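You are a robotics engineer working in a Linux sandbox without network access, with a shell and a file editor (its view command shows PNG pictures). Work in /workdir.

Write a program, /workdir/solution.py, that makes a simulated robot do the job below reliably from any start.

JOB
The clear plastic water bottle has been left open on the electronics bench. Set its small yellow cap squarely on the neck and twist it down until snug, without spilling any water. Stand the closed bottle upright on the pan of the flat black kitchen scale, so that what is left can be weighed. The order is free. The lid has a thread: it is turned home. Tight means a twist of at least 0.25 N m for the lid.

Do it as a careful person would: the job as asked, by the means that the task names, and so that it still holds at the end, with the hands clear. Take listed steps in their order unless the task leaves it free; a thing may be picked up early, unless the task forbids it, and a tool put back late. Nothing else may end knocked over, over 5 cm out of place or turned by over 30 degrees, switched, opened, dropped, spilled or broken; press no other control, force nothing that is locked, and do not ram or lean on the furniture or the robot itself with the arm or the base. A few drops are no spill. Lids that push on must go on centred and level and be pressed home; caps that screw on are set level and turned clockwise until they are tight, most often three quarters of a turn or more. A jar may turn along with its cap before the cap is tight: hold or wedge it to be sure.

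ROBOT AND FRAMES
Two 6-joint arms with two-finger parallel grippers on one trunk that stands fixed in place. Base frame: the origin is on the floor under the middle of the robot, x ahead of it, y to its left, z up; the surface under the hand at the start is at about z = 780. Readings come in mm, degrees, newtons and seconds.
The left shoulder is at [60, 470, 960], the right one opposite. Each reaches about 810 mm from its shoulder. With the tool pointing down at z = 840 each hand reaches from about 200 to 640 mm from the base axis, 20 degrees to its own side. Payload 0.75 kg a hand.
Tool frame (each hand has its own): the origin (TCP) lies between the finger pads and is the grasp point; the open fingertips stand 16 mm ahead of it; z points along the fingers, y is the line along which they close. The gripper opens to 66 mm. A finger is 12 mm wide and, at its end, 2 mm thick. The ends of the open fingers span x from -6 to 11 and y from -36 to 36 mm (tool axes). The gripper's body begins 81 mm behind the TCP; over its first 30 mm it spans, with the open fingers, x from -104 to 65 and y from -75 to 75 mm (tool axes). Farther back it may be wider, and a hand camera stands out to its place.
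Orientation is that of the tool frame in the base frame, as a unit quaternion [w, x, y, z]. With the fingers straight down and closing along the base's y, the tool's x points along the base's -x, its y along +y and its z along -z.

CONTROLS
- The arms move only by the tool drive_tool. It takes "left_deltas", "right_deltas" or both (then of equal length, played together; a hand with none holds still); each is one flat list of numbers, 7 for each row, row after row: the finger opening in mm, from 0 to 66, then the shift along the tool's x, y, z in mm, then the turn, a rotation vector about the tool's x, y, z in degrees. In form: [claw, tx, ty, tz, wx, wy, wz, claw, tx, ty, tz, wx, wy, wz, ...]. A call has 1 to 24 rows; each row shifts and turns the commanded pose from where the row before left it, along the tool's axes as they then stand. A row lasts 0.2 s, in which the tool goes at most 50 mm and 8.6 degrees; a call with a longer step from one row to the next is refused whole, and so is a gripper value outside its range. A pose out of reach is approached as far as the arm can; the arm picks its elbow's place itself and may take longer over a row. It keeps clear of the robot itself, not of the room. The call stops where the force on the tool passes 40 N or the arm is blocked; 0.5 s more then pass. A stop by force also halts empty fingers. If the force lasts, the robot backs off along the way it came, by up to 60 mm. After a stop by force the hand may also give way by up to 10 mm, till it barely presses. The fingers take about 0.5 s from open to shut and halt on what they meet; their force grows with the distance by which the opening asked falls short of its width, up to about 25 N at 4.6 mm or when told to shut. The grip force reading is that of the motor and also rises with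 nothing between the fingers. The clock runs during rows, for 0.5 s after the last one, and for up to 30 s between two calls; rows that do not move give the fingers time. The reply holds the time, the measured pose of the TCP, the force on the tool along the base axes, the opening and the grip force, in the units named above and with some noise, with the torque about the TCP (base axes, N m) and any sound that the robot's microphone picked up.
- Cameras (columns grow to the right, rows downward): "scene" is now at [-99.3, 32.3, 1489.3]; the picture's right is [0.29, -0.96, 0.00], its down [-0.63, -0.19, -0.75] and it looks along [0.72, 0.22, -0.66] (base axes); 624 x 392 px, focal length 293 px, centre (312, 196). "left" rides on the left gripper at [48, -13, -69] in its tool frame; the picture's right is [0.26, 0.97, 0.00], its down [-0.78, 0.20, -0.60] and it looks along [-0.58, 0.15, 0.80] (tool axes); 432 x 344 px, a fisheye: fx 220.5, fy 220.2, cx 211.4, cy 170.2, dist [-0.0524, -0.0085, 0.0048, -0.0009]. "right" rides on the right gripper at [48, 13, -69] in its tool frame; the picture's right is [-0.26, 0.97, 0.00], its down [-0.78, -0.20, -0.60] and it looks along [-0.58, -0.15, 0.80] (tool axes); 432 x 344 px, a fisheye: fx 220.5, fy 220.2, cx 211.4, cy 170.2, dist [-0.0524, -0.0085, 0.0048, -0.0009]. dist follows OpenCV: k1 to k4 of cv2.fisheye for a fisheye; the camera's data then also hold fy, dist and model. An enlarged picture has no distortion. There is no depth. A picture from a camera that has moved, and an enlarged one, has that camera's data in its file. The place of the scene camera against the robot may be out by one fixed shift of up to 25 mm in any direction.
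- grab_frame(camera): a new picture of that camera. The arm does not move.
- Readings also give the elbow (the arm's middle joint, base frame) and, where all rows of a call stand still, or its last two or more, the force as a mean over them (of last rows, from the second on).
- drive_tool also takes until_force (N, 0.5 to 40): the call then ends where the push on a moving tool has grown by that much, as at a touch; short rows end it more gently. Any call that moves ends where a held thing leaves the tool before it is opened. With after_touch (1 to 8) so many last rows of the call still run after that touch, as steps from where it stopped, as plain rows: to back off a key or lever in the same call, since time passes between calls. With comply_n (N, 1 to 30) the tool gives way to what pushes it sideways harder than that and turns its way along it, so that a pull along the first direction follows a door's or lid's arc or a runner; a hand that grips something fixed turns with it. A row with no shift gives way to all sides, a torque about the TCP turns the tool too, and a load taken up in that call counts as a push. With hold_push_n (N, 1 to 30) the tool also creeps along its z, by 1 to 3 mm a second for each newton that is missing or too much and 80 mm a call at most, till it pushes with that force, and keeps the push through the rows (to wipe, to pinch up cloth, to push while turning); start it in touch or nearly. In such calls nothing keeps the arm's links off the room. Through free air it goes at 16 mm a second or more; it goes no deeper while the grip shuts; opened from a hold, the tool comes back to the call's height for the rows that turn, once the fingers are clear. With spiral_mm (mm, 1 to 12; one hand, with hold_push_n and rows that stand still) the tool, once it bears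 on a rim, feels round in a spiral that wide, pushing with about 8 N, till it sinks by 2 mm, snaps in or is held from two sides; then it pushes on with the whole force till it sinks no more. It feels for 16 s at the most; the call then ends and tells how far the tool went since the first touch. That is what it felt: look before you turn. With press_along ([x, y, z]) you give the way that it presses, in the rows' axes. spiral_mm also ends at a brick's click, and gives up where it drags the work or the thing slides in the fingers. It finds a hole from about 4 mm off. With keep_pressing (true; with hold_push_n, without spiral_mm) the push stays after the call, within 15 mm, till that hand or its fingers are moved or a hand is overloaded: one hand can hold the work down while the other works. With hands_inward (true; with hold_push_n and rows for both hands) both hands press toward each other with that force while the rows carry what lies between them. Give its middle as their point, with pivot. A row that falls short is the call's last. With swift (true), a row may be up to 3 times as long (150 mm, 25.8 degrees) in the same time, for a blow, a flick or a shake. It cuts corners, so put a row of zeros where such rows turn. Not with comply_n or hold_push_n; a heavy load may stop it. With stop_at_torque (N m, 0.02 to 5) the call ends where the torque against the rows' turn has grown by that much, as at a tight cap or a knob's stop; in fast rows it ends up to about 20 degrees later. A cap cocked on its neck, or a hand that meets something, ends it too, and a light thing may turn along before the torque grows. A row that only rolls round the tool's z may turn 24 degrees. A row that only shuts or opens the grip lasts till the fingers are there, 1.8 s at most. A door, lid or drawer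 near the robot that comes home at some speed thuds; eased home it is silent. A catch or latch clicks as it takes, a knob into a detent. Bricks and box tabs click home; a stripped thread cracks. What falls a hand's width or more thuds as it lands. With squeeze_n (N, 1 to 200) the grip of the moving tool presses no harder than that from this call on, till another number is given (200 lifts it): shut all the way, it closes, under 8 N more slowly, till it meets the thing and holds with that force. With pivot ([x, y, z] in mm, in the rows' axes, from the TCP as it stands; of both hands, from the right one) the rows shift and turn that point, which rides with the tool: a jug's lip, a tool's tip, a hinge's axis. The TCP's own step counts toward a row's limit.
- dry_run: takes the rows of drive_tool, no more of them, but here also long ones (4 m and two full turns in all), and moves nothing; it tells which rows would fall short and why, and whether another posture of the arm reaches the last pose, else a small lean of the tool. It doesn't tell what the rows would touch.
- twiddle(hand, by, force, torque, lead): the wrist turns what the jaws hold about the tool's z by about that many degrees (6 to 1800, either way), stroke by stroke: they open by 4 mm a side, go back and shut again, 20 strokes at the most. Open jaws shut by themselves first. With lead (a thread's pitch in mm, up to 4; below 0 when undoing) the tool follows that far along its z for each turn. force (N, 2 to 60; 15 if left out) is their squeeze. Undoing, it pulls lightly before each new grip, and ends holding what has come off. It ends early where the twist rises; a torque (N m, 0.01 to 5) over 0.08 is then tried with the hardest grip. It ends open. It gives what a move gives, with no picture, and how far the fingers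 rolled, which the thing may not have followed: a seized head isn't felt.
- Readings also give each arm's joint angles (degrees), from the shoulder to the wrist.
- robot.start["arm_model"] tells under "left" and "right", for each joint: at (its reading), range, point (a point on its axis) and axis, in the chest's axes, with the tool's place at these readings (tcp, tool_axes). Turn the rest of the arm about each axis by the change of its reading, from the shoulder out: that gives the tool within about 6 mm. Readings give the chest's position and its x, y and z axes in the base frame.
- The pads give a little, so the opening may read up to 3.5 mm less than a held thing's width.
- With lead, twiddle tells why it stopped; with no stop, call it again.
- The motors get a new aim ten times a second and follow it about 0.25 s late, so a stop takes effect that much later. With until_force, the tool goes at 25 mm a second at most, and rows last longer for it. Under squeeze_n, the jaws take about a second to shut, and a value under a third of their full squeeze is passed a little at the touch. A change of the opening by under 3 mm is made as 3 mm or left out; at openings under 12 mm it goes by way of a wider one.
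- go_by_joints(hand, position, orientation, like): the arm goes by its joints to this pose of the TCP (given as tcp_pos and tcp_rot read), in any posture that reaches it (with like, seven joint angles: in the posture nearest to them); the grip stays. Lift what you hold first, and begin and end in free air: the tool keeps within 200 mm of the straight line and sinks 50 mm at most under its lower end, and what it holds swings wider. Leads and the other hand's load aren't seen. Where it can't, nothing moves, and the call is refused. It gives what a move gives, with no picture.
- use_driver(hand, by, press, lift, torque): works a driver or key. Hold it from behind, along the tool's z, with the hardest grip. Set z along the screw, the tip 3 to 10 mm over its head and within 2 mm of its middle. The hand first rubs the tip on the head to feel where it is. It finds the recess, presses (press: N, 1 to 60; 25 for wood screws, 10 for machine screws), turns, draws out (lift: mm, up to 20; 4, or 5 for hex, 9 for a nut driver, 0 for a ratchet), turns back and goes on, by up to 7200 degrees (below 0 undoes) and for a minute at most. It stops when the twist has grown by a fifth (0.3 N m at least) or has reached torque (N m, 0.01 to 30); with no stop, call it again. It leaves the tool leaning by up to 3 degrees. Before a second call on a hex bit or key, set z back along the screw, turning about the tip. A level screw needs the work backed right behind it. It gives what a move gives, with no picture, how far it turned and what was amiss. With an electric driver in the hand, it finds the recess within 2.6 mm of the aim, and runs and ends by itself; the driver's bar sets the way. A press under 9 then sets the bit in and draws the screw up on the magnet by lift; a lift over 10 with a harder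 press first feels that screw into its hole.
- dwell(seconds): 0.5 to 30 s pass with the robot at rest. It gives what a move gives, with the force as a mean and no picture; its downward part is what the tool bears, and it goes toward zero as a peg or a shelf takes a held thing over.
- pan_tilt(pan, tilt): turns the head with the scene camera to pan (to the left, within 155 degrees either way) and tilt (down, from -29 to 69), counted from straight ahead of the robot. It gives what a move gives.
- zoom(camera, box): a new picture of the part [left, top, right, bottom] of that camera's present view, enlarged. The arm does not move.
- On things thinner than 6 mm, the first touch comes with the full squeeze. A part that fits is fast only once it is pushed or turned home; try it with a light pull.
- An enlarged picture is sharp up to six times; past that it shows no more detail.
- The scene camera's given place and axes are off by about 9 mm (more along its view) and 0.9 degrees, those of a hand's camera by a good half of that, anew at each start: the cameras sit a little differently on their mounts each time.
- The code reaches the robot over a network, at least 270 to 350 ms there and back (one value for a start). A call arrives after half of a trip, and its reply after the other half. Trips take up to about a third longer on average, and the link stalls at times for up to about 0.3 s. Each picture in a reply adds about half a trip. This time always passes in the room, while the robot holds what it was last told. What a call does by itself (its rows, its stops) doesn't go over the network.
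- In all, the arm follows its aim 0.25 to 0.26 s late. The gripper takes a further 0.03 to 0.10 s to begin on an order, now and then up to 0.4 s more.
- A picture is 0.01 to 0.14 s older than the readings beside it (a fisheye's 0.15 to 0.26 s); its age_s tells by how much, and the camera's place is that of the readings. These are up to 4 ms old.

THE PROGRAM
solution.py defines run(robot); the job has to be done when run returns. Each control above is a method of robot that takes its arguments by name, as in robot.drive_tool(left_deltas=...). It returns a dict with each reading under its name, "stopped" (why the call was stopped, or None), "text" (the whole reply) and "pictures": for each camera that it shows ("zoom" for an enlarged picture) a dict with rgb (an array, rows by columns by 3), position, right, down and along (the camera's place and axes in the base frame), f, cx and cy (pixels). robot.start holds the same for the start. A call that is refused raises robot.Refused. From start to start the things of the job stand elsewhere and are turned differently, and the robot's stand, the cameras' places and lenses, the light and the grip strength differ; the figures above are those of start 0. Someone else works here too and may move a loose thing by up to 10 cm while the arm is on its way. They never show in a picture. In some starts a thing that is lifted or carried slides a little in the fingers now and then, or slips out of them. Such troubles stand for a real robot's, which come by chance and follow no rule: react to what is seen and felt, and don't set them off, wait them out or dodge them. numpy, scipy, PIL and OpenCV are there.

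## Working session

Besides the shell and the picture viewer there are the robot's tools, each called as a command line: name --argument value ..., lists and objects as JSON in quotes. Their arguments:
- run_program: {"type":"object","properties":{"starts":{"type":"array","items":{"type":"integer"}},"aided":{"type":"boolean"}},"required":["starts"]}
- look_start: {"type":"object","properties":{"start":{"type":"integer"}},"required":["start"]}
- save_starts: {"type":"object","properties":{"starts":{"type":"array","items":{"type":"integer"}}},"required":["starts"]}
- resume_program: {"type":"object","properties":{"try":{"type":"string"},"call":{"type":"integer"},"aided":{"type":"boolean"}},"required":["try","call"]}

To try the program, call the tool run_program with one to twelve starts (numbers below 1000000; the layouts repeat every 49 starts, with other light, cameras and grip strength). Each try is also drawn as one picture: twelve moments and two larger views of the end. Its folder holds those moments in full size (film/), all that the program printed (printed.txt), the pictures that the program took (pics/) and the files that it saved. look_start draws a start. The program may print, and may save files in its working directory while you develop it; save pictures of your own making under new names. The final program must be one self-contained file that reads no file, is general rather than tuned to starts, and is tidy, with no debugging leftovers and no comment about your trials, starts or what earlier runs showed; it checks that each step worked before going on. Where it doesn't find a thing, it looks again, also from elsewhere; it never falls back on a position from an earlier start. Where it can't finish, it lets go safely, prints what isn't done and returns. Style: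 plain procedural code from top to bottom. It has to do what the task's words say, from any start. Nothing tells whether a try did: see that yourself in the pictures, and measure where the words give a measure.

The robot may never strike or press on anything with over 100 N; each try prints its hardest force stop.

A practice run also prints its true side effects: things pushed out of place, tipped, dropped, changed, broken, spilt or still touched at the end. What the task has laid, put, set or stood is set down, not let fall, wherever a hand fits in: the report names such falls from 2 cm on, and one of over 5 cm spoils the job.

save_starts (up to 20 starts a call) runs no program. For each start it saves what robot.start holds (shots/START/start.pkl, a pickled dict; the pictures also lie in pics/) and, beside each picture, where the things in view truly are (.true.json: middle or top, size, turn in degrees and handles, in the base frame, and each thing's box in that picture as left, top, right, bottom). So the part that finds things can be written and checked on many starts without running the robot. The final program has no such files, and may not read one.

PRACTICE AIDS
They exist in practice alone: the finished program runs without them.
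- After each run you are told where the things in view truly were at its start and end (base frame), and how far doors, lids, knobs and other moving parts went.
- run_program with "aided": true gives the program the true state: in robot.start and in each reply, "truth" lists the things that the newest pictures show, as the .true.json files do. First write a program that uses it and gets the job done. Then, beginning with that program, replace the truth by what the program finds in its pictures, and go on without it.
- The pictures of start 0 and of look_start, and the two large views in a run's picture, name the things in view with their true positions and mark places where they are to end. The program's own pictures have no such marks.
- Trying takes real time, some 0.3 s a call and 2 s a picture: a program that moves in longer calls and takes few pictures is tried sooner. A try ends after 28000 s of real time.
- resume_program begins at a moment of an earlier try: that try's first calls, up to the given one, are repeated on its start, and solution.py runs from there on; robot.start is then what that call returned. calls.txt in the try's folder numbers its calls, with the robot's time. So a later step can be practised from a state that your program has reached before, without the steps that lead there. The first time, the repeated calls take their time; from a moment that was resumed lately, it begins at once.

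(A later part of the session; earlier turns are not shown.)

View /workdir/view/scenes0.png

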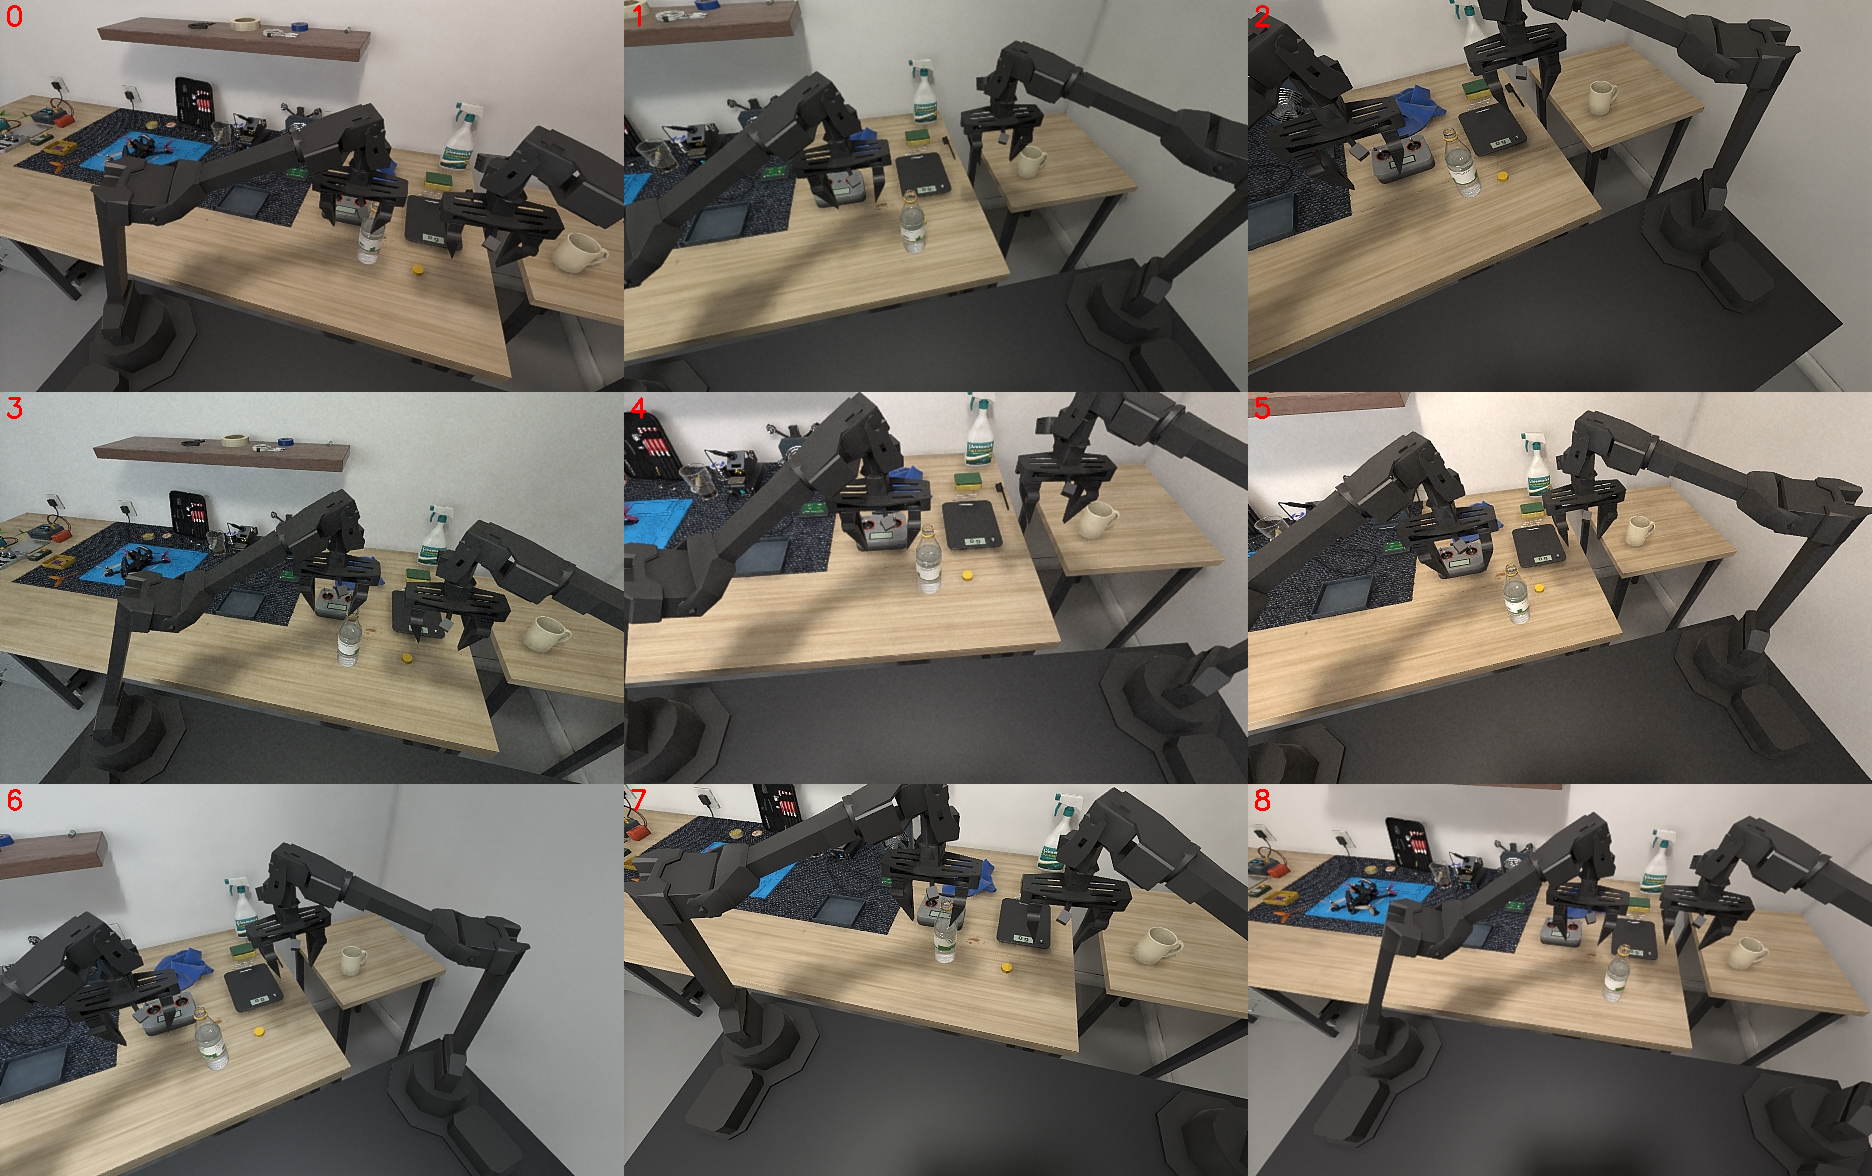

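View /workdir/view/scenes1.png

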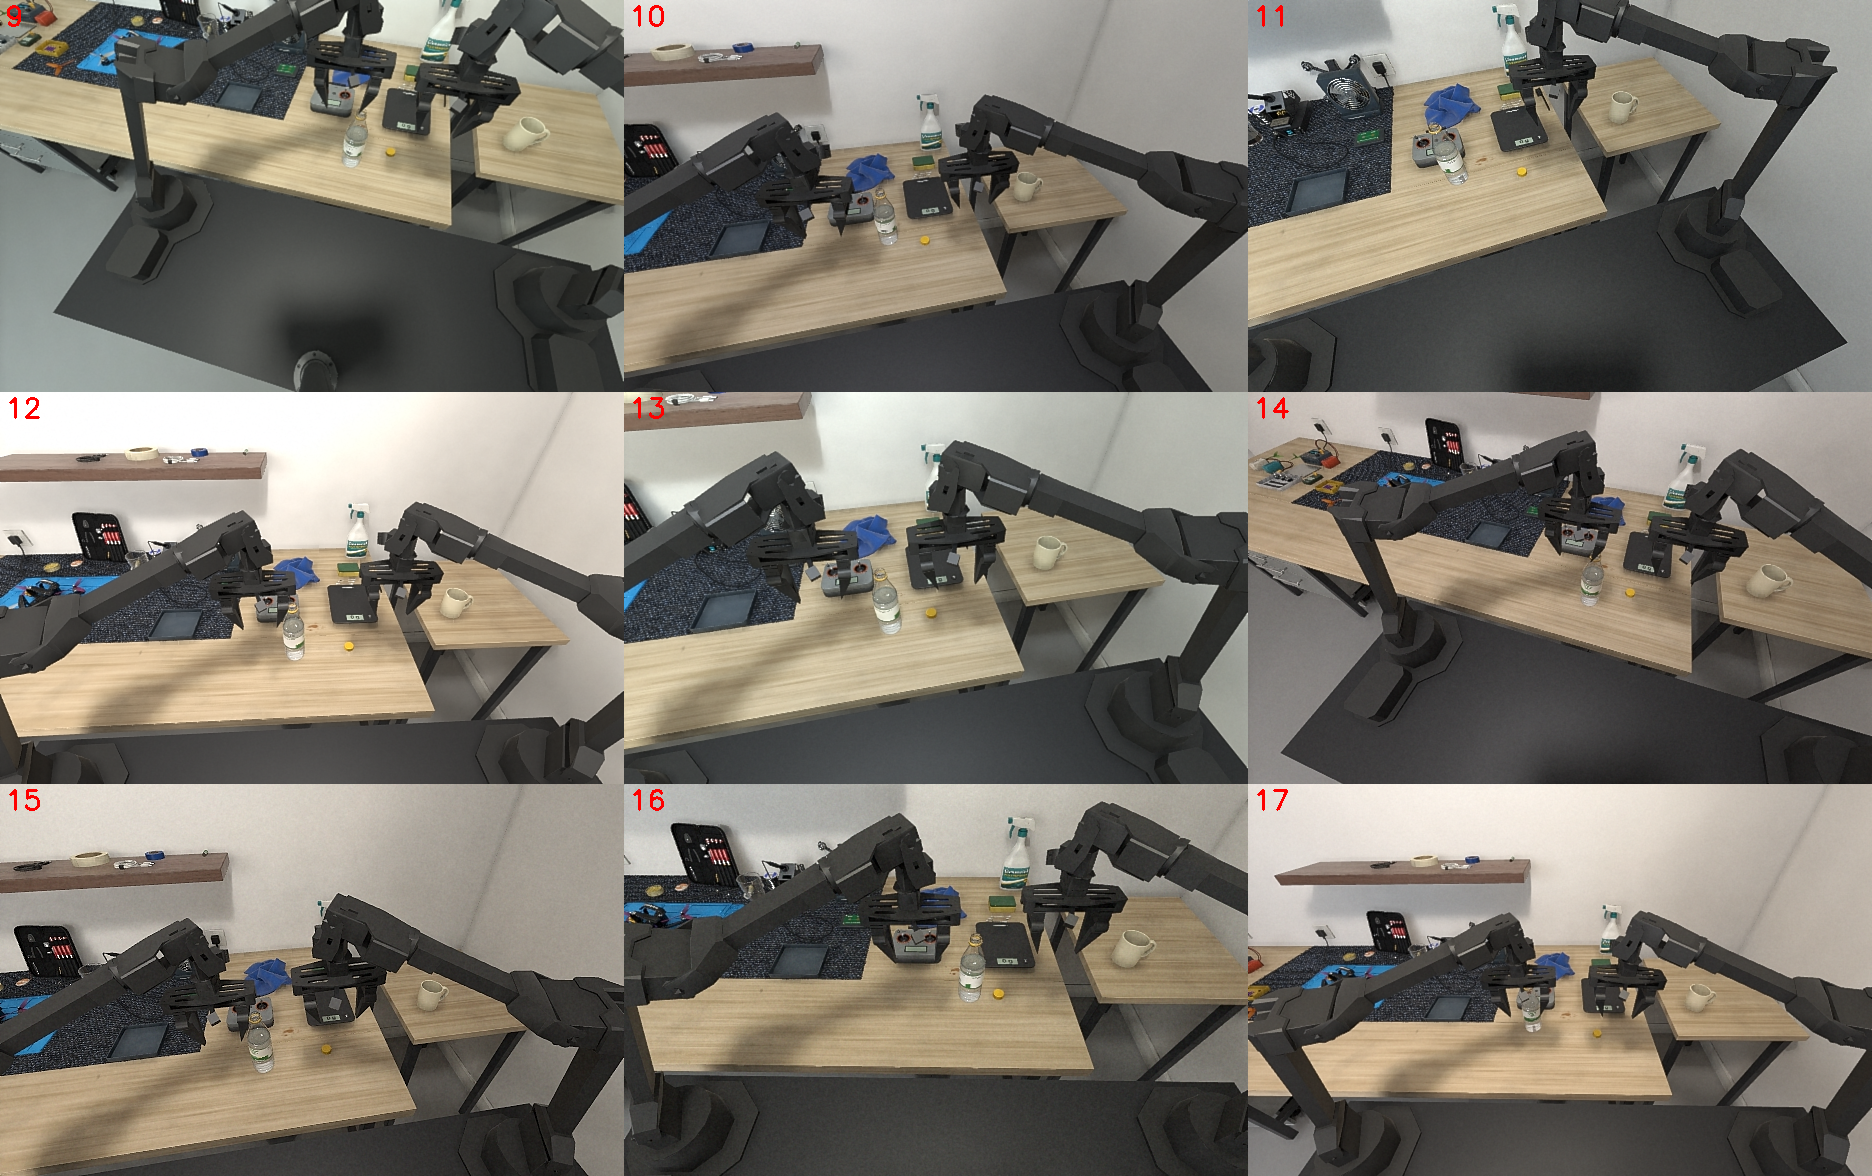

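```bash
cd /workdir; cat > solution.py <<'EOF'
import numpy as np, pickle
from scipy.spatial.transform import Rotation as Rot

def pose(r, h):
    q = r[h+'_tcp_rot']
    return np.array(r[h+'_tcp_pos']), Rot.from_quat([q[1], q[2], q[3], q[0]]).as_matrix()

def run(robot):
    s = robot.start
    print(s['truth'])
    print([a for a in dir(robot) if not a.startswith('_')])
    def rows(r, h, d, n, w=66):
        p, R = pose(r, h)
        t = R.T @ np.array(d) / n
        return [w, *t, 0, 0, 0] * n
    r = robot.drive_tool(left_deltas=rows(s, 'left', [0, 250, 0], 8), right_deltas=rows(s, 'right', [0, -250, 0], 8))
    print(r['text']); print(r.keys(), r['pictures'].keys())
    r = robot.pan_tilt(pan=0, tilt=45)
    print(r['text']); print(r.keys(), r['pictures'].keys())
    r = robot.grab_frame(camera='scene')
    print(r['text']); print(r.keys(), r['pictures'].keys())
    p = r['pictures']['scene']
    def proj(X):
        d = np.array(X) - p['position']
        return p['cx'] + p['f'] * (d @ p['right']) / (d @ p['along']), p['cy'] + p['f'] * (d @ p['down']) / (d @ p['along'])
    for X, hw in (([462, 43, 886], 52), ([462, 43, 980], 26), ([450, -100, 786], 26), ([675, -140, 798], 52)):
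        u, v = proj(X)
        z = robot.zoom(camera='scene', box=[int(u-hw), int(v-hw), int(u+hw), int(v+hw)])
        print(z['text']); print({k: (v if k != 'rgb' else v.shape) for k, v in z['pictures']['zoom'].items()})
    r = robot.dwell(seconds=1)
    print(r['text'])
EOF
```

```text
(no output)
```

run_program --starts '[0]' --aided true

```text
start 0: the program ran to its end; ended at 9 s after 8 calls; force stops 0; side effects: none; picture: runs/003_start0/film.png
truly, at the start (base frame, mm): water bottle middle [462.0, 43.0, 886.0], turned 107.0 degrees; kitchen scale pan top [675.0, -140.0, 798.0], turned -90.0 degrees; lid middle [450.0, -100.0, 786.0], turned -90.0 degrees
truly, at the end (base frame, mm): water bottle middle [462.0, 43.0, 886.0], turned 107.0 degrees; kitchen scale pan top [675.0, -140.0, 798.0], turned -90.0 degrees
 'left_force', 'left_wrist_torque', 'left_width', 'left_gripper_force', 'left_joint angles', 'left_elbow', 'right_tcp_pos', 'right_tcp_rot', 'right_force', 'right_wrist_torque', 'right_width', 'right_gripper_force', 'right_joint angles', 'right_elbow', 'chest position', 'chest axes', 'head pan, tilt', 'truth', 'pictures']) dict_keys([])
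taken
dict_keys(['stopped', 'text', 'taken', 'truth', 'pictures']) dict_keys(['scene'])
3.77 times; it has an f, cx and cy of its own
{'position': array([ -99.1,    0. , 1482.1]), 'right': array([-1.e-04, -1.e+00,  0.e+00]), 'down': array([-7.080e-01,  1.000e-04, -7.062e-01]), 'along': array([ 7.062e-01, -1.000e-04, -7.080e-01]), 'f': 1103.1, 'cx': 372.3, 'cy': 165.8, 'age_s': 0.022, 'rgb': (392, 624, 3)}
7.54 times; it has an f, cx and cy of its own
{'position': array([ -99.1,    0. , 1482.1]), 'right': array([-1.e-04, -1.e+00,  0.e+00]), 'down': array([-7.080e-01,  1.000e-04, -7.062e-01]), 'along': array([ 7.062e-01, -1.000e-04, -7.080e-01]), 'f': 2206.2, 'cx': 440.2, 'cy': 324.2, 'age_s': 0.05, 'rgb': (392, 624, 3)}
7.54 times; it has an f, cx and cy of its own
{'position': array([ -99.1,    0. , 1482.1]), 'right': array([-1.e-04, -1.e+00,  0.e+00]), 'down': array([-7.080e-01,  1.000e-04, -7.062e-01]), 'along': array([ 7.062e-01, -1.000e-04, -7.080e-01]), 'f': 2206.2, 'cx': 63.2, 'cy': -60.3, 'age_s': 0.017, 'rgb': (392, 624, 3)}
3.77 times; it has an f, cx and cy of its own
{'position': array([ -99.1,    0. , 1482.1]), 'right': array([-1.e-04, -1.e+00,  0.e+00]), 'down': array([-7.080e-01,  1.000e-04, -7.062e-01]), 'along': array([ 7.062e-01, -1.000e-04, -7.080e-01]), 'f': 1103.1, 'cx': 165.0, 'cy': 267.6, 'age_s': 0.045, 'rgb': (392, 624, 3)}
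clock: 8.4
left_tcp_pos: [278.9, 335.4, 1096.1]
left_tcp_rot: [-0.007, -0.001, 1.0, 0.003]
left_force: [7.6, -6.0, 3.9]
left_mean force: [7.44, -5.75, 4.12]
left_wrist_torque: [0.08, -0.04, 0.06]
left_width: 66.0
left_gripper_force: 0.0
left_joint angles: [31.5, -18.4, 0.0, 102.2, 0.1, 97.1, 31.5]
left_elbow: [28.0, 489.9, 1263.1]
right_tcp_pos: [263.0, -376.3, 1099.6]
right_tcp_rot: [-0.005, -0.001, 1.0, 0.001]
right_force: [6.9, 4.7, 2.5]
right_mean force: [7.7, 4.51, 3.59]
right_wrist_torque: [0.07, -0.27, -0.03]
right_width: 66.0
right_gripper_force: 0.0
right_joint angles: [24.5, -24.7, 0.0, 106.7, 0.4, 98.6, 24.4]
right_elbow: [-5.0, -499.9, 1256.9]
chest position: [-0.0, 0.0, 960.0]
chest axes: [[1.0, 0.0, 0.0], [0.0, 1.0, 0.0], [0.0, 0.0, 1.0]]
head pan, tilt: [0.0, 45.1]
```

```bash
cd /workdir; ls -R runs/003_start0; cat runs/003_start0/calls.txt; head -c 3500 runs/003_start0/printed.txt
```

```text
runs/003_start0:
calls.txt
film
film.png
pics
printed.txt
solution.py

runs/003_start0/film:
00_0s.png
01_0s.png
02_0s.png
03_4s.png
04_4s.png
05_4s.png
06_4s.png
07_4s.png
08_4s.png
09_9s.png
10_9s.png
11_9s.png

runs/003_start0/pics:
000_left.json
000_left.png
000_right.json
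000_right.png
000_scene.json
000_scene.png
003_scene.json
003_scene.png
004_zoom.json
004_zoom.png
005_zoom.json
005_zoom.png
006_zoom.json
006_zoom.png
007_zoom.json
007_zoom.png
1 2.3 s drive_tool
2 4.0 s pan_tilt
3 4.3 s grab_frame
4 4.9 s zoom
5 5.4 s zoom
6 5.9 s zoom
7 6.4 s zoom
8 8.4 s dwell
[{'name': 'water bottle', 'centre': [462.0, 43.0, 886.0], 'size': [64.0, 64.0, 213.0], 'yaw': 107.0, 'tilt': 0, 'foot_top_z': [780.0, 993.0]}, {'name': 'kitchen scale pan', 'top': [675.0, -140.0, 798.0], 'size': [146.0, 140.0], 'yaw': -90.0}, {'name': 'lid', 'centre': [450.0, -100.0, 786.0], 'size': [32.0, 32.0, 13.0], 'yaw': -90.0, 'tilt': 0, 'foot_top_z': [780.0, 793.0]}]
['Refused', 'start']
clock: 2.3
left_tcp_pos: [279.3, 332.6, 1096.7]
left_tcp_rot: [-0.005, 0.002, 1.0, 0.004]
left_force: [9.7, -6.6, 6.2]
left_wrist_torque: [-0.01, -0.06, 0.03]
left_width: 66.0
left_gripper_force: 0.1
left_joint angles: [32.1, -18.1, 0.0, 101.8, -0.1, 97.1, 31.9]
left_elbow: [29.0, 489.1, 1264.2]
right_tcp_pos: [264.0, -374.4, 1100.0]
right_tcp_rot: [-0.004, -0.002, 1.0, 0.001]
right_force: [9.7, 5.7, 6.7]
right_wrist_torque: [0.13, -0.33, -0.02]
right_width: 66.0
right_gripper_force: 0.0
right_joint angles: [24.8, -24.5, 0.0, 106.5, 0.3, 98.5, 24.6]
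right_elbow: [-4.1, -499.0, 1258.1]
left joints allow a turn about the tool's z of: [200.0, -140.0]
right joints allow a turn about the tool's z of: [150.0, -200.0]
chest position: [-0.0, 0.0, 960.0]
chest axes: [[1.0, 0.0, 0.0], [0.0, 1.0, 0.0], [0.0, 0.0, 1.0]]
head pan, tilt: [16.7, 41.3]
dict_keys(['stopped', 'text', 'clock', 'left_tcp_pos', 'left_tcp_rot', 'left_force', 'left_wrist_torque', 'left_width', 'left_gripper_force', 'left_joint angles', 'left_elbow', 'right_tcp_pos', 'right_tcp_rot', 'right_force', 'right_wrist_torque', 'right_width', 'right_gripper_force', 'right_joint angles', 'right_elbow', "left joints allow a turn about the tool's z of", "right joints allow a turn about the tool's z of", 'chest position', 'chest axes', 'head pan, tilt', 'truth', 'pictures']) dict_keys([])
clock: 4.0
left_tcp_pos: [279.4, 335.0, 1096.3]
left_tcp_rot: [-0.007, 0.0, 1.0, 0.003]
left_force: [9.2, -7.6, 6.0]
left_wrist_torque: [0.08, -0.03, 0.05]
left_width: 66.0
left_gripper_force: 0.1
left_joint angles: [31.5, -18.3, 0.0, 102.1, 0.1, 97.1, 31.5]
left_elbow: [28.0, 490.1, 1264.1]
right_tcp_pos: [263.7, -375.8, 1099.9]
right_tcp_rot: [-0.004, -0.001, 1.0, 0.001]
right_force: [10.4, 6.3, 5.3]
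right_wrist_torque: [0.09, -0.35, -0.03]
right_width: 66.0
right_gripper_force: 0.1
right_joint angles: [24.5, -24.7, 0.0, 106.6, 0.3, 98.6, 24.4]
right_elbow: [-5.0, -499.0, 1257.0]
chest position: [-0.0, 0.0, 960.0]
chest axes: [[1.0, 0.0, 0.0], [0.0, 1.0, 0.0], [0.0, 0.0, 1.0]]
head pan, tilt: [0.0, 45.1]
dict_keys(['stopped', 'text', 'clock', 'left_tcp_pos', 'left_tcp_rot', 'left_force', 'left_wrist_torque', 'left_width', 'left_gripper_force', 'left_joint angles', 'left_elbow', 'right_tcp_pos', 'right_tcp_rot', 'right_force', 'right_wrist_torque', 'right_width', 'right_gripper_force', 'right_joint angles', 'right_elbow', 'chest position', 'chest axes', 'head pan, tilt', 'truth', 'pictures']) dict_keys([])
taken
dict_keys(['stopped', 'text', 'taken', 'truth', 'pictures']) dict_keys(['scene'])
3.77 times; it has an f, cx and cy of its own
{'position': array([ -99.1,    0. , 1482.1]), 'right': array([-1.e-04, -1.e+00,  0.e+00]), 'down': array([-7.080e-01,  1.000e-04, -7.062e-01]), 'along': array([ 7.062e-01, -1.000e-04, -7.080e-01]), 'f': 1103.1, 'cx': 372.3, 'cy': 165.8, 'age_s': 0.022, 'rgb': (392, 624, 3)}
7.54 times; it has an f, cx and cy of its own
{'position': array([ -99.1,    0. , 1482.1]), 'right': array([-1.e-04, -1.e+00,  0.e+00]), 'down': array([-7.080e-01,  1.000e-04, -7.062e-01]), 'along': array([ 7.
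```

View /workdir/runs/003_start0/film.png

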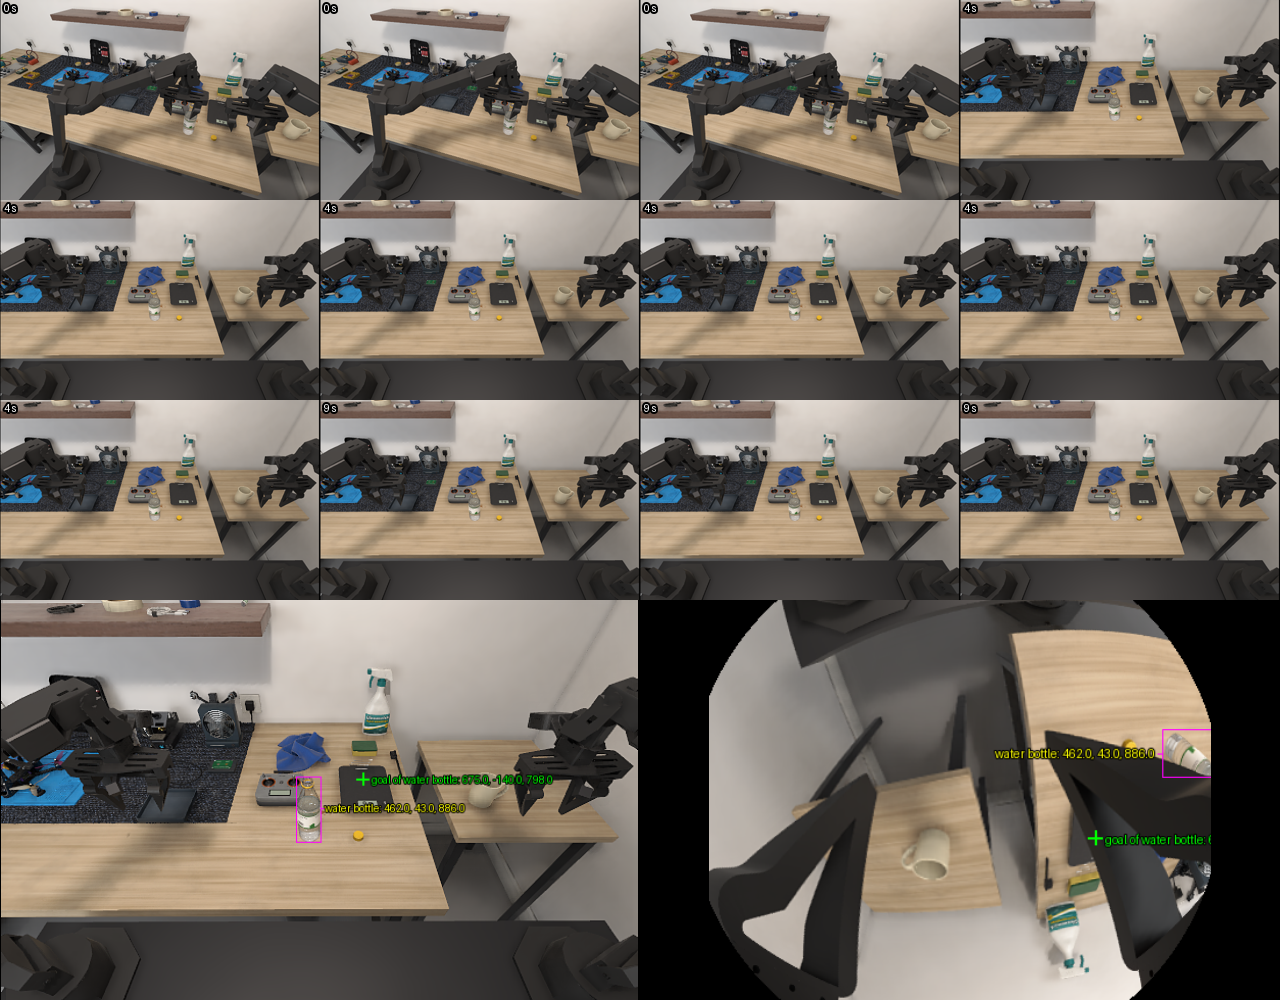

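```bash
cd /workdir; cat > mont.py <<'EOF'
import sys,cv2,numpy as np,os
# usage: mont.py out cols scale files...
out,cols,sc=sys.argv[1],int(sys.argv[2]),float(sys.argv[3])
fs=sys.argv[4:]
ims=[cv2.imread(f) for f in fs]
ims=[cv2.resize(i,None,fx=sc,fy=sc,interpolation=cv2.INTER_CUBIC if sc>1 else cv2.INTER_AREA) for i in ims]
H=max(i.shape[0] for i in ims);W=max(i.shape[1] for i in ims)
rows=(len(ims)+cols-1)//cols
M=np.zeros((rows*H,cols*W,3),np.uint8)
for k,(i,f) in enumerate(zip(ims,fs)):
    r,c=divmod(k,cols)
    M[r*H:r*H+i.shape[0],c*W:c*W+i.shape[1]]=i
    parts=f.split('/')
    lab=(parts[1] if len(parts)>2 else '')+' '+os.path.basename(f)[:-4]
    cv2.putText(M,lab,(c*W+3,r*H+14),0,0.45,(0,0,255),1,cv2.LINE_AA)
cv2.imwrite(out,M)
EOF
python3 mont.py view/m.png 2 1.5 runs/003_start0/pics/00[4-7]_zoom.png
```

```text
(no output)
```

View /workdir/view/m.png

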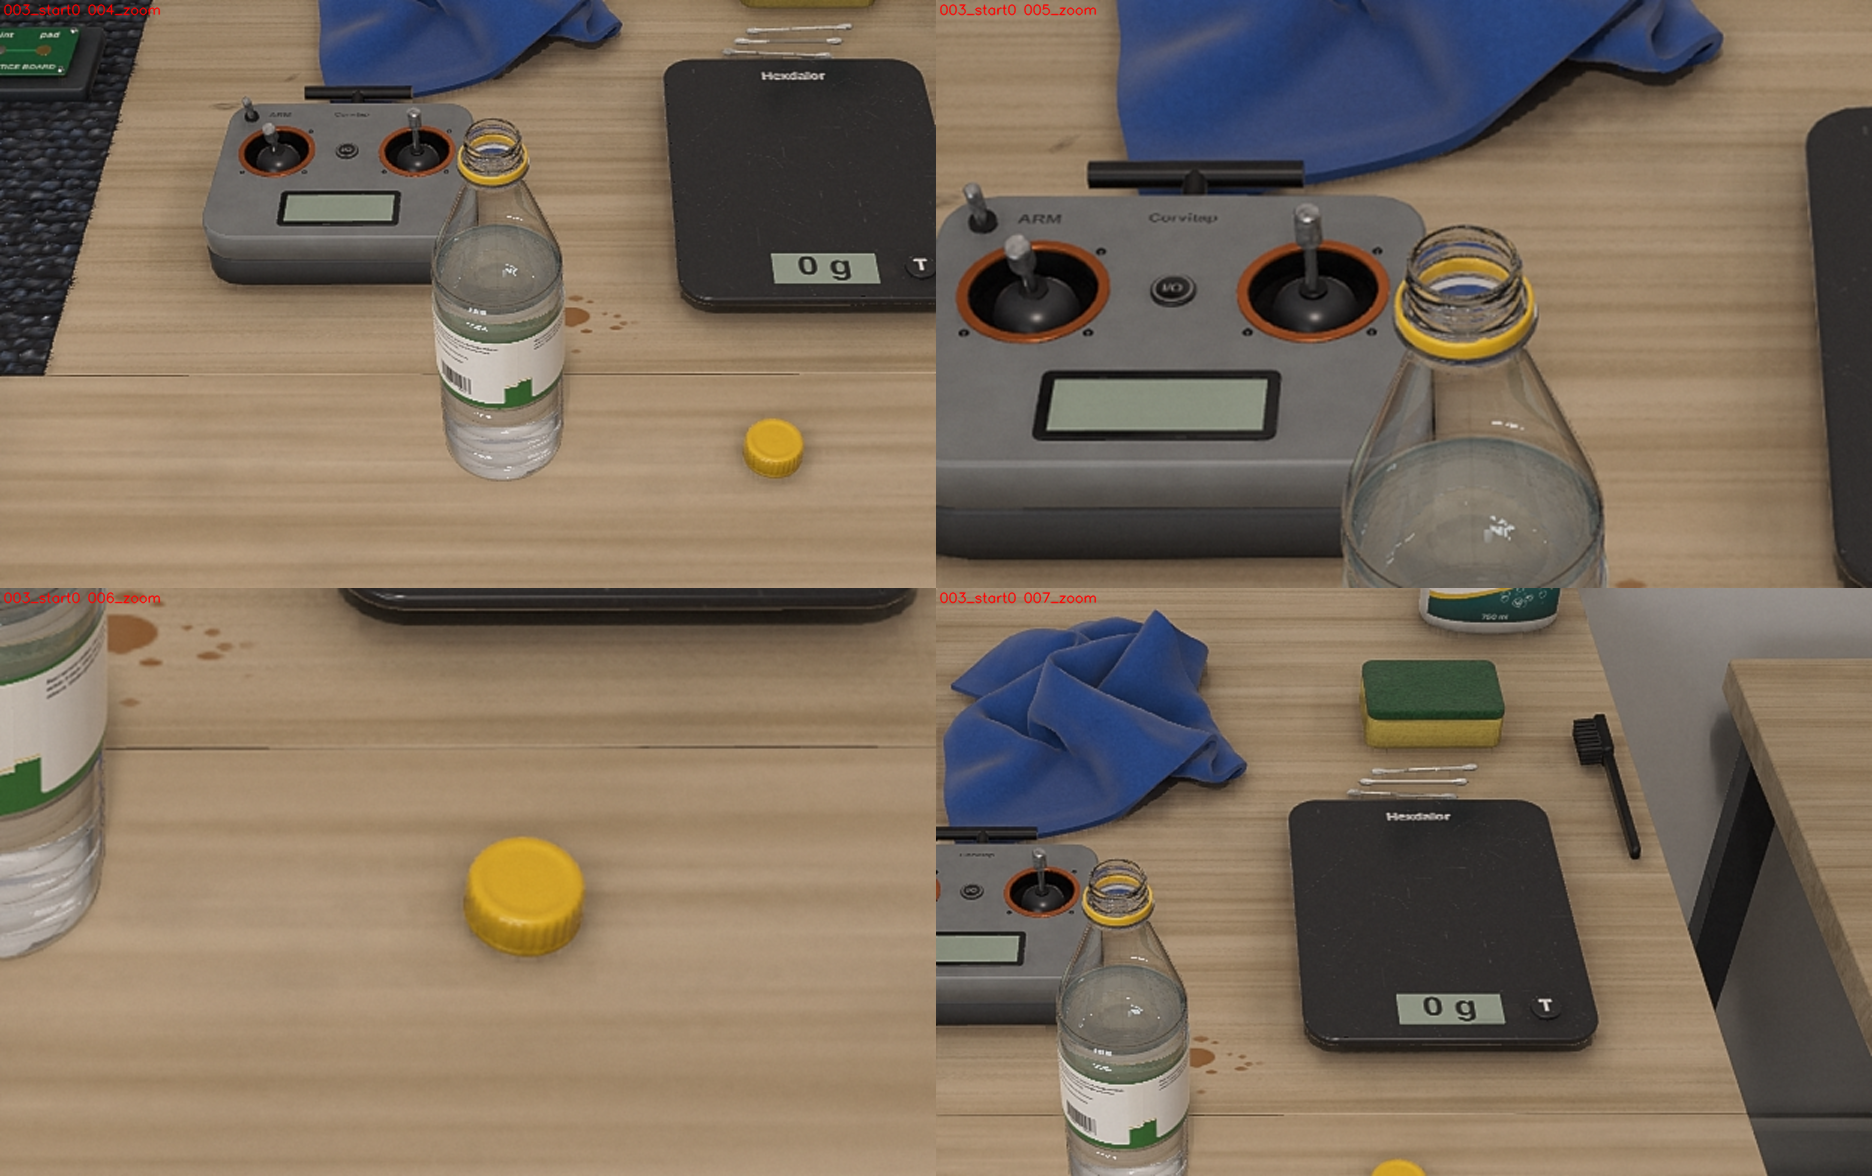

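```bash
cd /workdir; cat > kin.py <<'EOF'
import numpy as np, pickle
from scipy.spatial.transform import Rotation as Rot
from scipy.optimize import least_squares
S0=pickle.load(open('/workdir/shots/0/start.pkl','rb'))
def fk(h,q,S=S0,joints=False):
    m=S['arm_model'][h]
    R=np.eye(3);t=np.zeros(3);P=[];A=[]
    for i in range(7):
        a=np.array(m['axis'][i]);p=np.array(m['point'][i])
        P.append(R@p+t+[0,0,960]);A.append(R@a)
        if not a.any(): continue
        Ri=Rot.from_rotvec(a/np.linalg.norm(a)*np.radians(q[i]-m['at'][i])).as_matrix()
        t=t+R@(p-Ri@p);R=R@Ri
    out=R@np.array(m['tcp'])+t+[0,0,960],R@np.array(m['tool_axes']).T
    return out+(np.array(P),np.array(A)) if joints else out
def ik(h,p,R,q0=None):
    m=S0['arm_model'][h];idx=[0,1,3,4,5,6]
    q0=np.array(m['at'] if q0 is None else q0,float);rg=np.array(m['range'])[idx]
    def f(x):
        q=np.zeros(7);q[idx]=x
        pp,RR=fk(h,q)
        return np.r_[pp-p,200*Rot.from_matrix(RR@R.T).as_rotvec()]
    s=least_squares(f,np.clip(q0[idx],rg[:,0]+.1,rg[:,1]-.1),bounds=(rg[:,0],rg[:,1]))
    q=np.zeros(7);q[idx]=s.x
    return q.round(1),round(np.linalg.norm(s.fun),1)
def ori(yaw,pitch):
    # pitch 90: fingers down; 0: level, heading yaw
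    y,p=np.radians([yaw,pitch])
    z=np.array([np.cos(y)*np.cos(p),np.sin(y)*np.cos(p),-np.sin(p)]);yy=np.array([-np.sin(y),np.cos(y),0])
    return np.c_[np.cross(yy,z),yy,z]
if __name__=='__main__':
    print(ori(0,90))
    for P in [(450,-50),(450,-150),(520,-20),(360,-60),(340,-80),(380,-100),(400,-100),(330,-20)]:
        yaw=np.degrees(np.arctan2(P[1]+470,P[0]-60))
        print('R down',P,round(yaw),[ik('right',np.r_[P,z],ori(yaw,90)) for z in (797,997,1050)])
    for P in [(494,186),(497,53),(379,-99),(480,-24),(453,-68),(360,-60),(380,-100),(361,63),(550,-100)]:
        yaw=np.degrees(np.arctan2(P[1]-470,P[0]-60))
        print('L side',P,round(yaw),[ik('left',np.r_[P,950]-b*ori(yaw,0)[:,2],ori(yaw,0),[-yaw,0,0,90,0,0,0]) for b in (0,110)])
    for P in [(360,-60),(675,-90),(675,-190),(720,-40)]:
        yaw=np.degrees(np.arctan2(P[1]+470,P[0]-60))
        print('R side',P,round(yaw),[ik('right',np.r_[P,985],ori(yaw,b),[yaw,0,0,90,0,0,0]) for b in (0,20,40)])
EOF
python3 kin.py
```

```text
[[-1.000000e+00 -0.000000e+00  6.123234e-17]
 [ 0.000000e+00  1.000000e+00  0.000000e+00]
 [-6.123234e-17  0.000000e+00 -1.000000e+00]]
R down (450, -50) 47 [(array([47.1, 56.7,  0. , 48.3, -0. , 75. , -0.1]), np.float64(0.0)), (array([ 4.710e+01,  5.610e+01,  0.000e+00,  1.130e+01, -0.000e+00,
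        1.107e+02, -1.000e-01]), np.float64(10.5)), (array([ 4.710e+01,  5.130e+01,  0.000e+00,  1.130e+01, -0.000e+00,
        1.123e+02, -1.000e-01]), np.float64(27.0))]
R down (450, -150) 39 [(array([39.4, 41.6,  0. , 78. , -0. , 60.5, -0.1]), np.float64(0.0)), (array([39.4, 30.8,  0. , 57.4, -0. , 91.9, -0.1]), np.float64(0.0)), (array([ 3.940e+01,  3.290e+01,  0.000e+00,  4.360e+01, -0.000e+00,
        1.036e+02, -1.000e-01]), np.float64(0.0))]
R down (520, -20) 44 [(array([44.4, 70. ,  0. , 22. , -0. , 82.2, -0.1]), np.float64(29.4)), (array([44.4, 57.7,  0. , 11.3, -0. , 99.6, -0.1]), np.float64(57.5)), (array([ 4.44e+01,  5.32e+01,  0.00e+00,  1.13e+01, -0.00e+00,  1.01e+02,
       -1.00e-01]), np.float64(72.5))]
R down (360, -60) 54 [(array([53.8, 42.2,  0. , 76.8, -0. , 61. , -0.1]), np.float64(0.0)), (array([53.8, 31.7,  0. , 55.8, -0. , 92.5, -0.1]), np.float64(0.0)), (array([ 5.380e+01,  3.410e+01,  0.000e+00,  4.140e+01, -0.000e+00,
        1.045e+02, -1.000e-01]), np.float64(0.0))]
R down (340, -80) 54 [(array([54.3, 37.4,  0. , 86. , -0. , 56.6, -0.1]), np.float64(0.0)), (array([54.3, 24.9,  0. , 67.1, -0. , 88.1, -0.1]), np.float64(0.0)), (array([54.3, 25.7,  0. , 55.7, -0. , 98.7, -0.1]), np.float64(0.0))]
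R down (380, -100) 49 [(array([49.1, 38.9,  0. , 83.1, -0. , 58. , -0.1]), np.float64(0.0)), (array([49.1, 27. ,  0. , 63.7, -0. , 89.4, -0.1]), np.float64(0.0)), (array([ 4.910e+01,  2.810e+01,  0.000e+00,  5.160e+01, -0.000e+00,
        1.003e+02, -1.000e-01]), np.float64(0.0))]
R down (400, -100) 47 [(array([47.4, 41.2,  0. , 78.7, -0. , 60.1, -0.1]), np.float64(0.0)), (array([47.4, 30.3,  0. , 58.3, -0. , 91.5, -0.1]), np.float64(0.0)), (array([ 4.740e+01,  3.220e+01,  0.000e+00,  4.480e+01, -0.000e+00,
        1.031e+02, -1.000e-01]), np.float64(0.0))]
R down (330, -20) 59 [(array([59. , 45.3,  0. , 70.7, -0. , 64. , -0.1]), np.float64(0.0)), (array([59. , 36.5,  0. , 47.5, -0. , 96. , -0.1]), np.float64(0.0)), (array([ 5.900e+01,  4.170e+01,  0.000e+00,  2.780e+01, -0.000e+00,
        1.106e+02, -1.000e-01]), np.float64(0.0))]
L side (494, 186) -33 [(array([ 33.2,  23.2,   0. , 127.7,   0. , -60.9,  -0. ]), np.float64(0.0)), (array([ 33.2,  13.2,   0. , 150.9,   0. , -74. ,  -0. ]), np.float64(0.0))]
L side (497, 53) -44 [(array([ 43.7,  32.7,   0. , 107.5,   0. , -50.1,  -0. ]), np.float64(0.0)), (array([ 43.7,  20.8,   0. , 133.1,   0. , -63.8,  -0. ]), np.float64(0.0))]
L side (379, -99) -61 [(array([ 60.7,  38.9,   0. ,  94.6,   0. , -43.4,  -0. ]), np.float64(0.0)), (array([ 60.7,  25.7,   0. , 122.4,   0. , -58. ,  -0. ]), np.float64(0.0))]
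L side (480, -24) -50 [(array([ 49.6,  38.3,   0. ,  95.7,   0. , -44. ,  -0. ]), np.float64(0.0)), (array([ 49.6,  25.3,   0. , 123.3,   0. , -58.5,  -0. ]), np.float64(0.0))]
L side (453, -68) -54 [(array([ 53.9,  40.8,   0. ,  90.5,   0. , -41.3,  -0. ]), np.float64(0.0)), (array([ 53.9,  27.2,   0. , 119.1,   0. , -56.3,  -0. ]), np.float64(0.0))]
L side (360, -60) -60 [(array([ 60.5,  33.3,   0. , 106.2,   0. , -49.5,  -0. ]), np.float64(0.0)), (array([ 60.5,  21.3,   0. , 132. ,   0. , -63.3,  -0. ]), np.float64(0.0))]
L side (380, -100) -61 [(array([ 60.7,  39.1,   0. ,  94.2,   0. , -43.2,  -0. ]), np.float64(0.0)), (array([ 60.7,  25.8,   0. , 122.1,   0. , -57.8,  -0. ]), np.float64(0.0))]
L side (361, 63) -54 [(array([ 53.5,  22. ,   0. , 130.5,   0. , -62.4,  -0. ]), np.float64(0.0)), (array([ 53.5,  12.2,   0. , 153.4,   0. , -75.6,  -0. ]), np.float64(0.0))]
L side (550, -100) -49 [(array([ 49.3,  55.7,   0. ,  59.9,   0. , -25.6,  -0.1]), np.float64(0.0)), (array([ 49.3,  37.4,   0. ,  97.6,   0. , -44.9,  -0. ]), np.float64(0.0))]
R side (360, -60) 54 [(array([ 53.8,  15.7,   0. , 129.9,  -0. , -55.6,  -0. ]), np.float64(0.0)), (array([ 53.8,   6.8,   0. , 124.4,  -0. , -21.1,  -0. ]), np.float64(0.0)), (array([ 5.380e+01,  5.700e+00,  0.000e+00,  1.119e+02,  0.000e+00,
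        1.240e+01, -1.000e-01]), np.float64(0.0))]
R side (675, -90) 32 [(array([ 31.7,  46.2,   0. ,  71.6,  -0. , -27.7,  -0. ]), np.float64(0.0)), (array([31.7, 42.9,  0. , 63.8,  0. ,  3.4, -0.1]), np.float64(0.0)), (array([31.7, 50.8,  0. , 37.3,  0. , 41.9, -0.1]), np.float64(0.0))]
R side (675, -190) 24 [(array([ 24.5,  38.1,   0. ,  87.5,  -0. , -35.5,  -0. ]), np.float64(0.0)), (array([24.5, 33.4,  0. , 81.1, -0. , -4.4, -0. ]), np.float64(0.0)), (array([24.5, 36.7,  0. , 63.1,  0. , 30.2, -0.1]), np.float64(0.0))]
R side (720, -40) 33 [(array([ 33.1,  62.7,   0. ,  38.8,  -0. , -11.4,  -0. ]), np.float64(0.0)), (array([33.1, 70. ,  0. , 11.3,  0. , 28.7, -0.1]), np.float64(1.2)), (array([33.1, 66.4,  0. , 11.3,  0. , 46.1, -0.1]), np.float64(37.5))]
```

```bash
cd /workdir; cat > lib0.py <<'EOF'
import numpy as np, pickle, cv2
from scipy.spatial.transform import Rotation as Rot
np.set_printoptions(precision=1, suppress=True, linewidth=200)
LOG = []
def pose(r, h):
    q = r[h+'_tcp_rot']
    return np.array(r[h+'_tcp_pos'], float), Rot.from_quat([q[1], q[2], q[3], q[0]]).as_matrix()
def ori(yaw, pitch):
    y, p = np.radians([yaw, pitch])
    z = np.array([np.cos(y)*np.cos(p), np.sin(y)*np.cos(p), -np.sin(p)]); yy = np.array([-np.sin(y), np.cos(y), 0])
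    return np.c_[np.cross(yy, z), yy, z]
SH = {'left': np.array([60., 470.]), 'right': np.array([60., -470.])}
def heading(h, p):
    d = np.array(p[:2]) - SH[h]
    return np.degrees(np.arctan2(d[1], d[0]))
def rv(R): return np.degrees(Rot.from_matrix(R).as_rotvec())
class Dev:
    def __init__(s, robot):
        s.robot = robot; s.r = robot.start; s.log = []
        if 'left_tcp_pos' not in s.r: s.r = robot.dwell(seconds=0.5)
        s.cmd = {h: pose(s.r, h) for h in SH}; s.w = {h: 66 for h in SH}
    def show(s, h, tag=''):
        p, R = pose(s.r, h); pc, Rc = s.cmd[h]
        print(f"{tag} t={s.r['clock']} {h} p={p} err={p-pc} rerr={rv(R@Rc.T)} F={s.r[h+'_force']} T={s.r[h+'_wrist_torque']} w={s.r[h+'_width']} g={s.r[h+'_gripper_force']} stop={s.r['stopped']}")
        extra = [l for l in s.r['text'].split('\n') if not l.startswith(('left_', 'right_', 'chest', 'head', 'clock', 'left joints', 'right joints'))]
        if extra: print('   ', extra)
    def truth(s, r=None):
        for t in (r or s.r).get('truth', []):
            if t['name'] in ('water bottle', 'lid'): print('    truth', {k: v for k, v in t.items() if k not in ('box',)})
    def rows(s, h, p, R, step=30, turn=6, w=None, n=None, fromcmd=True):
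        p0, R0 = s.cmd[h] if fromcmd else pose(s.r, h)
        if w is not None: s.w[h] = w
        v = rv(R0.T @ R)
        n = n or max(1, int(np.ceil(max(np.linalg.norm(p-p0)/step, np.linalg.norm(v)/turn))))
        out = []; Rk = R0; dR = Rot.from_rotvec(np.radians(v/n)).as_matrix()
        for k in range(n):
            out.append([s.w[h], *(Rk.T @ (p-p0)/n), *(v/n)]); Rk = Rk @ dR
        s.cmd[h] = (np.array(p, float), R)
        return out
    def move(s, h, p, R=None, step=30, turn=6, w=None, hold=0, tag='', fromcmd=True, **kw):
        R = s.cmd[h][1] if R is None else R
        rows = s.rows(h, np.array(p, float), R, step, turn, w, fromcmd=fromcmd) + [[s.w[h], 0, 0, 0, 0, 0, 0]]*hold
        for i in range(0, len(rows), 24):
            s.r = s.robot.drive_tool(**{h+'_deltas': [float(x) for row in rows[i:i+24] for x in row]}, **kw)
            if s.r['stopped']: break
        s.show(h, tag); return s.r
    def raw(s, h, rows, tag='', **kw):
        s.r = s.robot.drive_tool(**{h+'_deltas': [float(x) for row in rows for x in row]}, **kw)
        s.w[h] = rows[-1][0]
        s.show(h, tag); return s.r
    def dwell(s, t=0.5):
        s.r = s.robot.dwell(seconds=t); return s.r
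    def pic(s, cam, box=None, tag=''):
        r = s.robot.grab_frame(camera=cam) if box is None else s.robot.zoom(camera=cam, box=[int(b) for b in box])
        p = r['pictures'][cam if box is None else 'zoom']
        s.log.append(dict(cam=cam, box=box, tag=tag, pic=p, r={k: v for k, v in s.r.items() if k != 'pictures'}, truth=r.get('truth')))
        return p, r
    def save(s): pickle.dump(s.log, open('log.pkl', 'wb'))
def project(p, X):
    d = np.array(X, float) - p['position']; c = np.stack([d @ p['right'], d @ p['down'], d @ p['along']], -1)
    if p.get('model') == 'fisheye':
        r = np.hypot(c[..., 0], c[..., 1]); th = np.arctan2(r, c[..., 2]); k = p['dist']
        td = th*(1+k[0]*th**2+k[1]*th**4+k[2]*th**6+k[3]*th**8)
        return np.stack([p['cx']+p['f']*td*c[..., 0]/r, p['cy']+p['fy']*td*c[..., 1]/r], -1)
    return np.stack([p['cx']+p['f']*c[..., 0]/c[..., 2], p['cy']+p['f']*c[..., 1]/c[..., 2]], -1)
EOF
cat > e1.py <<'EOF'
def run(robot):
    d = Dev(robot)
    B = np.array([462, 43, 950.]); L = np.array([450, -100, 793.])
    d.move('left', d.cmd['left'][0] + [0, 200, 0], tag='a')
    for k in range(3):
        d.raw('left', [[66, 0, 0, 0, 0, 0, 0]]*2, tag='still')
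    for k in range(4):
        d.move('left', d.cmd['left'][0] + [0, 1, 0], tag='1mm')
    for k in range(4):
        d.move('left', d.cmd['left'][0] + [0, -1, 0], tag='-1mm')
    Rl = ori(heading('left', B), 0)
    d.move('left', B - 160*Rl[:, 2] + [0, 0, 60], Rl, tag='pre')
    d.move('left', B - 100*Rl[:, 2], Rl, tag='pre2', hold=2)
    d.dwell(1); d.show('left')
    d.pic('left'); d.pic('left', [130, 60, 310, 260])
    d.move('left', B - 50*Rl[:, 2], Rl, tag='pre3', hold=2)
    d.dwell(1); d.show('left')
    d.pic('left')
    Rr = ori(heading('right', L), 90)
    d.move('right', L + [0, -60, 300], Rr, tag='r')
    d.move('right', L + [0, 0, 100], Rr, tag='r', hold=2)
    d.dwell(1); d.show('right')
    d.pic('right')
    d.move('right', L + [0, 0, 45], Rr, tag='r', hold=2)
    d.dwell(1); d.show('right')
    d.pic('right')
    d.pic('right', [130, 60, 310, 260])
    for w in (40, 20, 0):
        d.raw('right', [[w, 0, 0, 0, 0, 0, 0]]*4, tag='grip')
        d.pic('right')
    d.pic('right', [160, 80, 280, 200])
    d.r = robot.pan_tilt(pan=0, tilt=45)
    d.pic('scene', [220, 120, 420, 260])
    d.save()
EOF
cat lib0.py e1.py > solution.py
```

```text
(no output)
```

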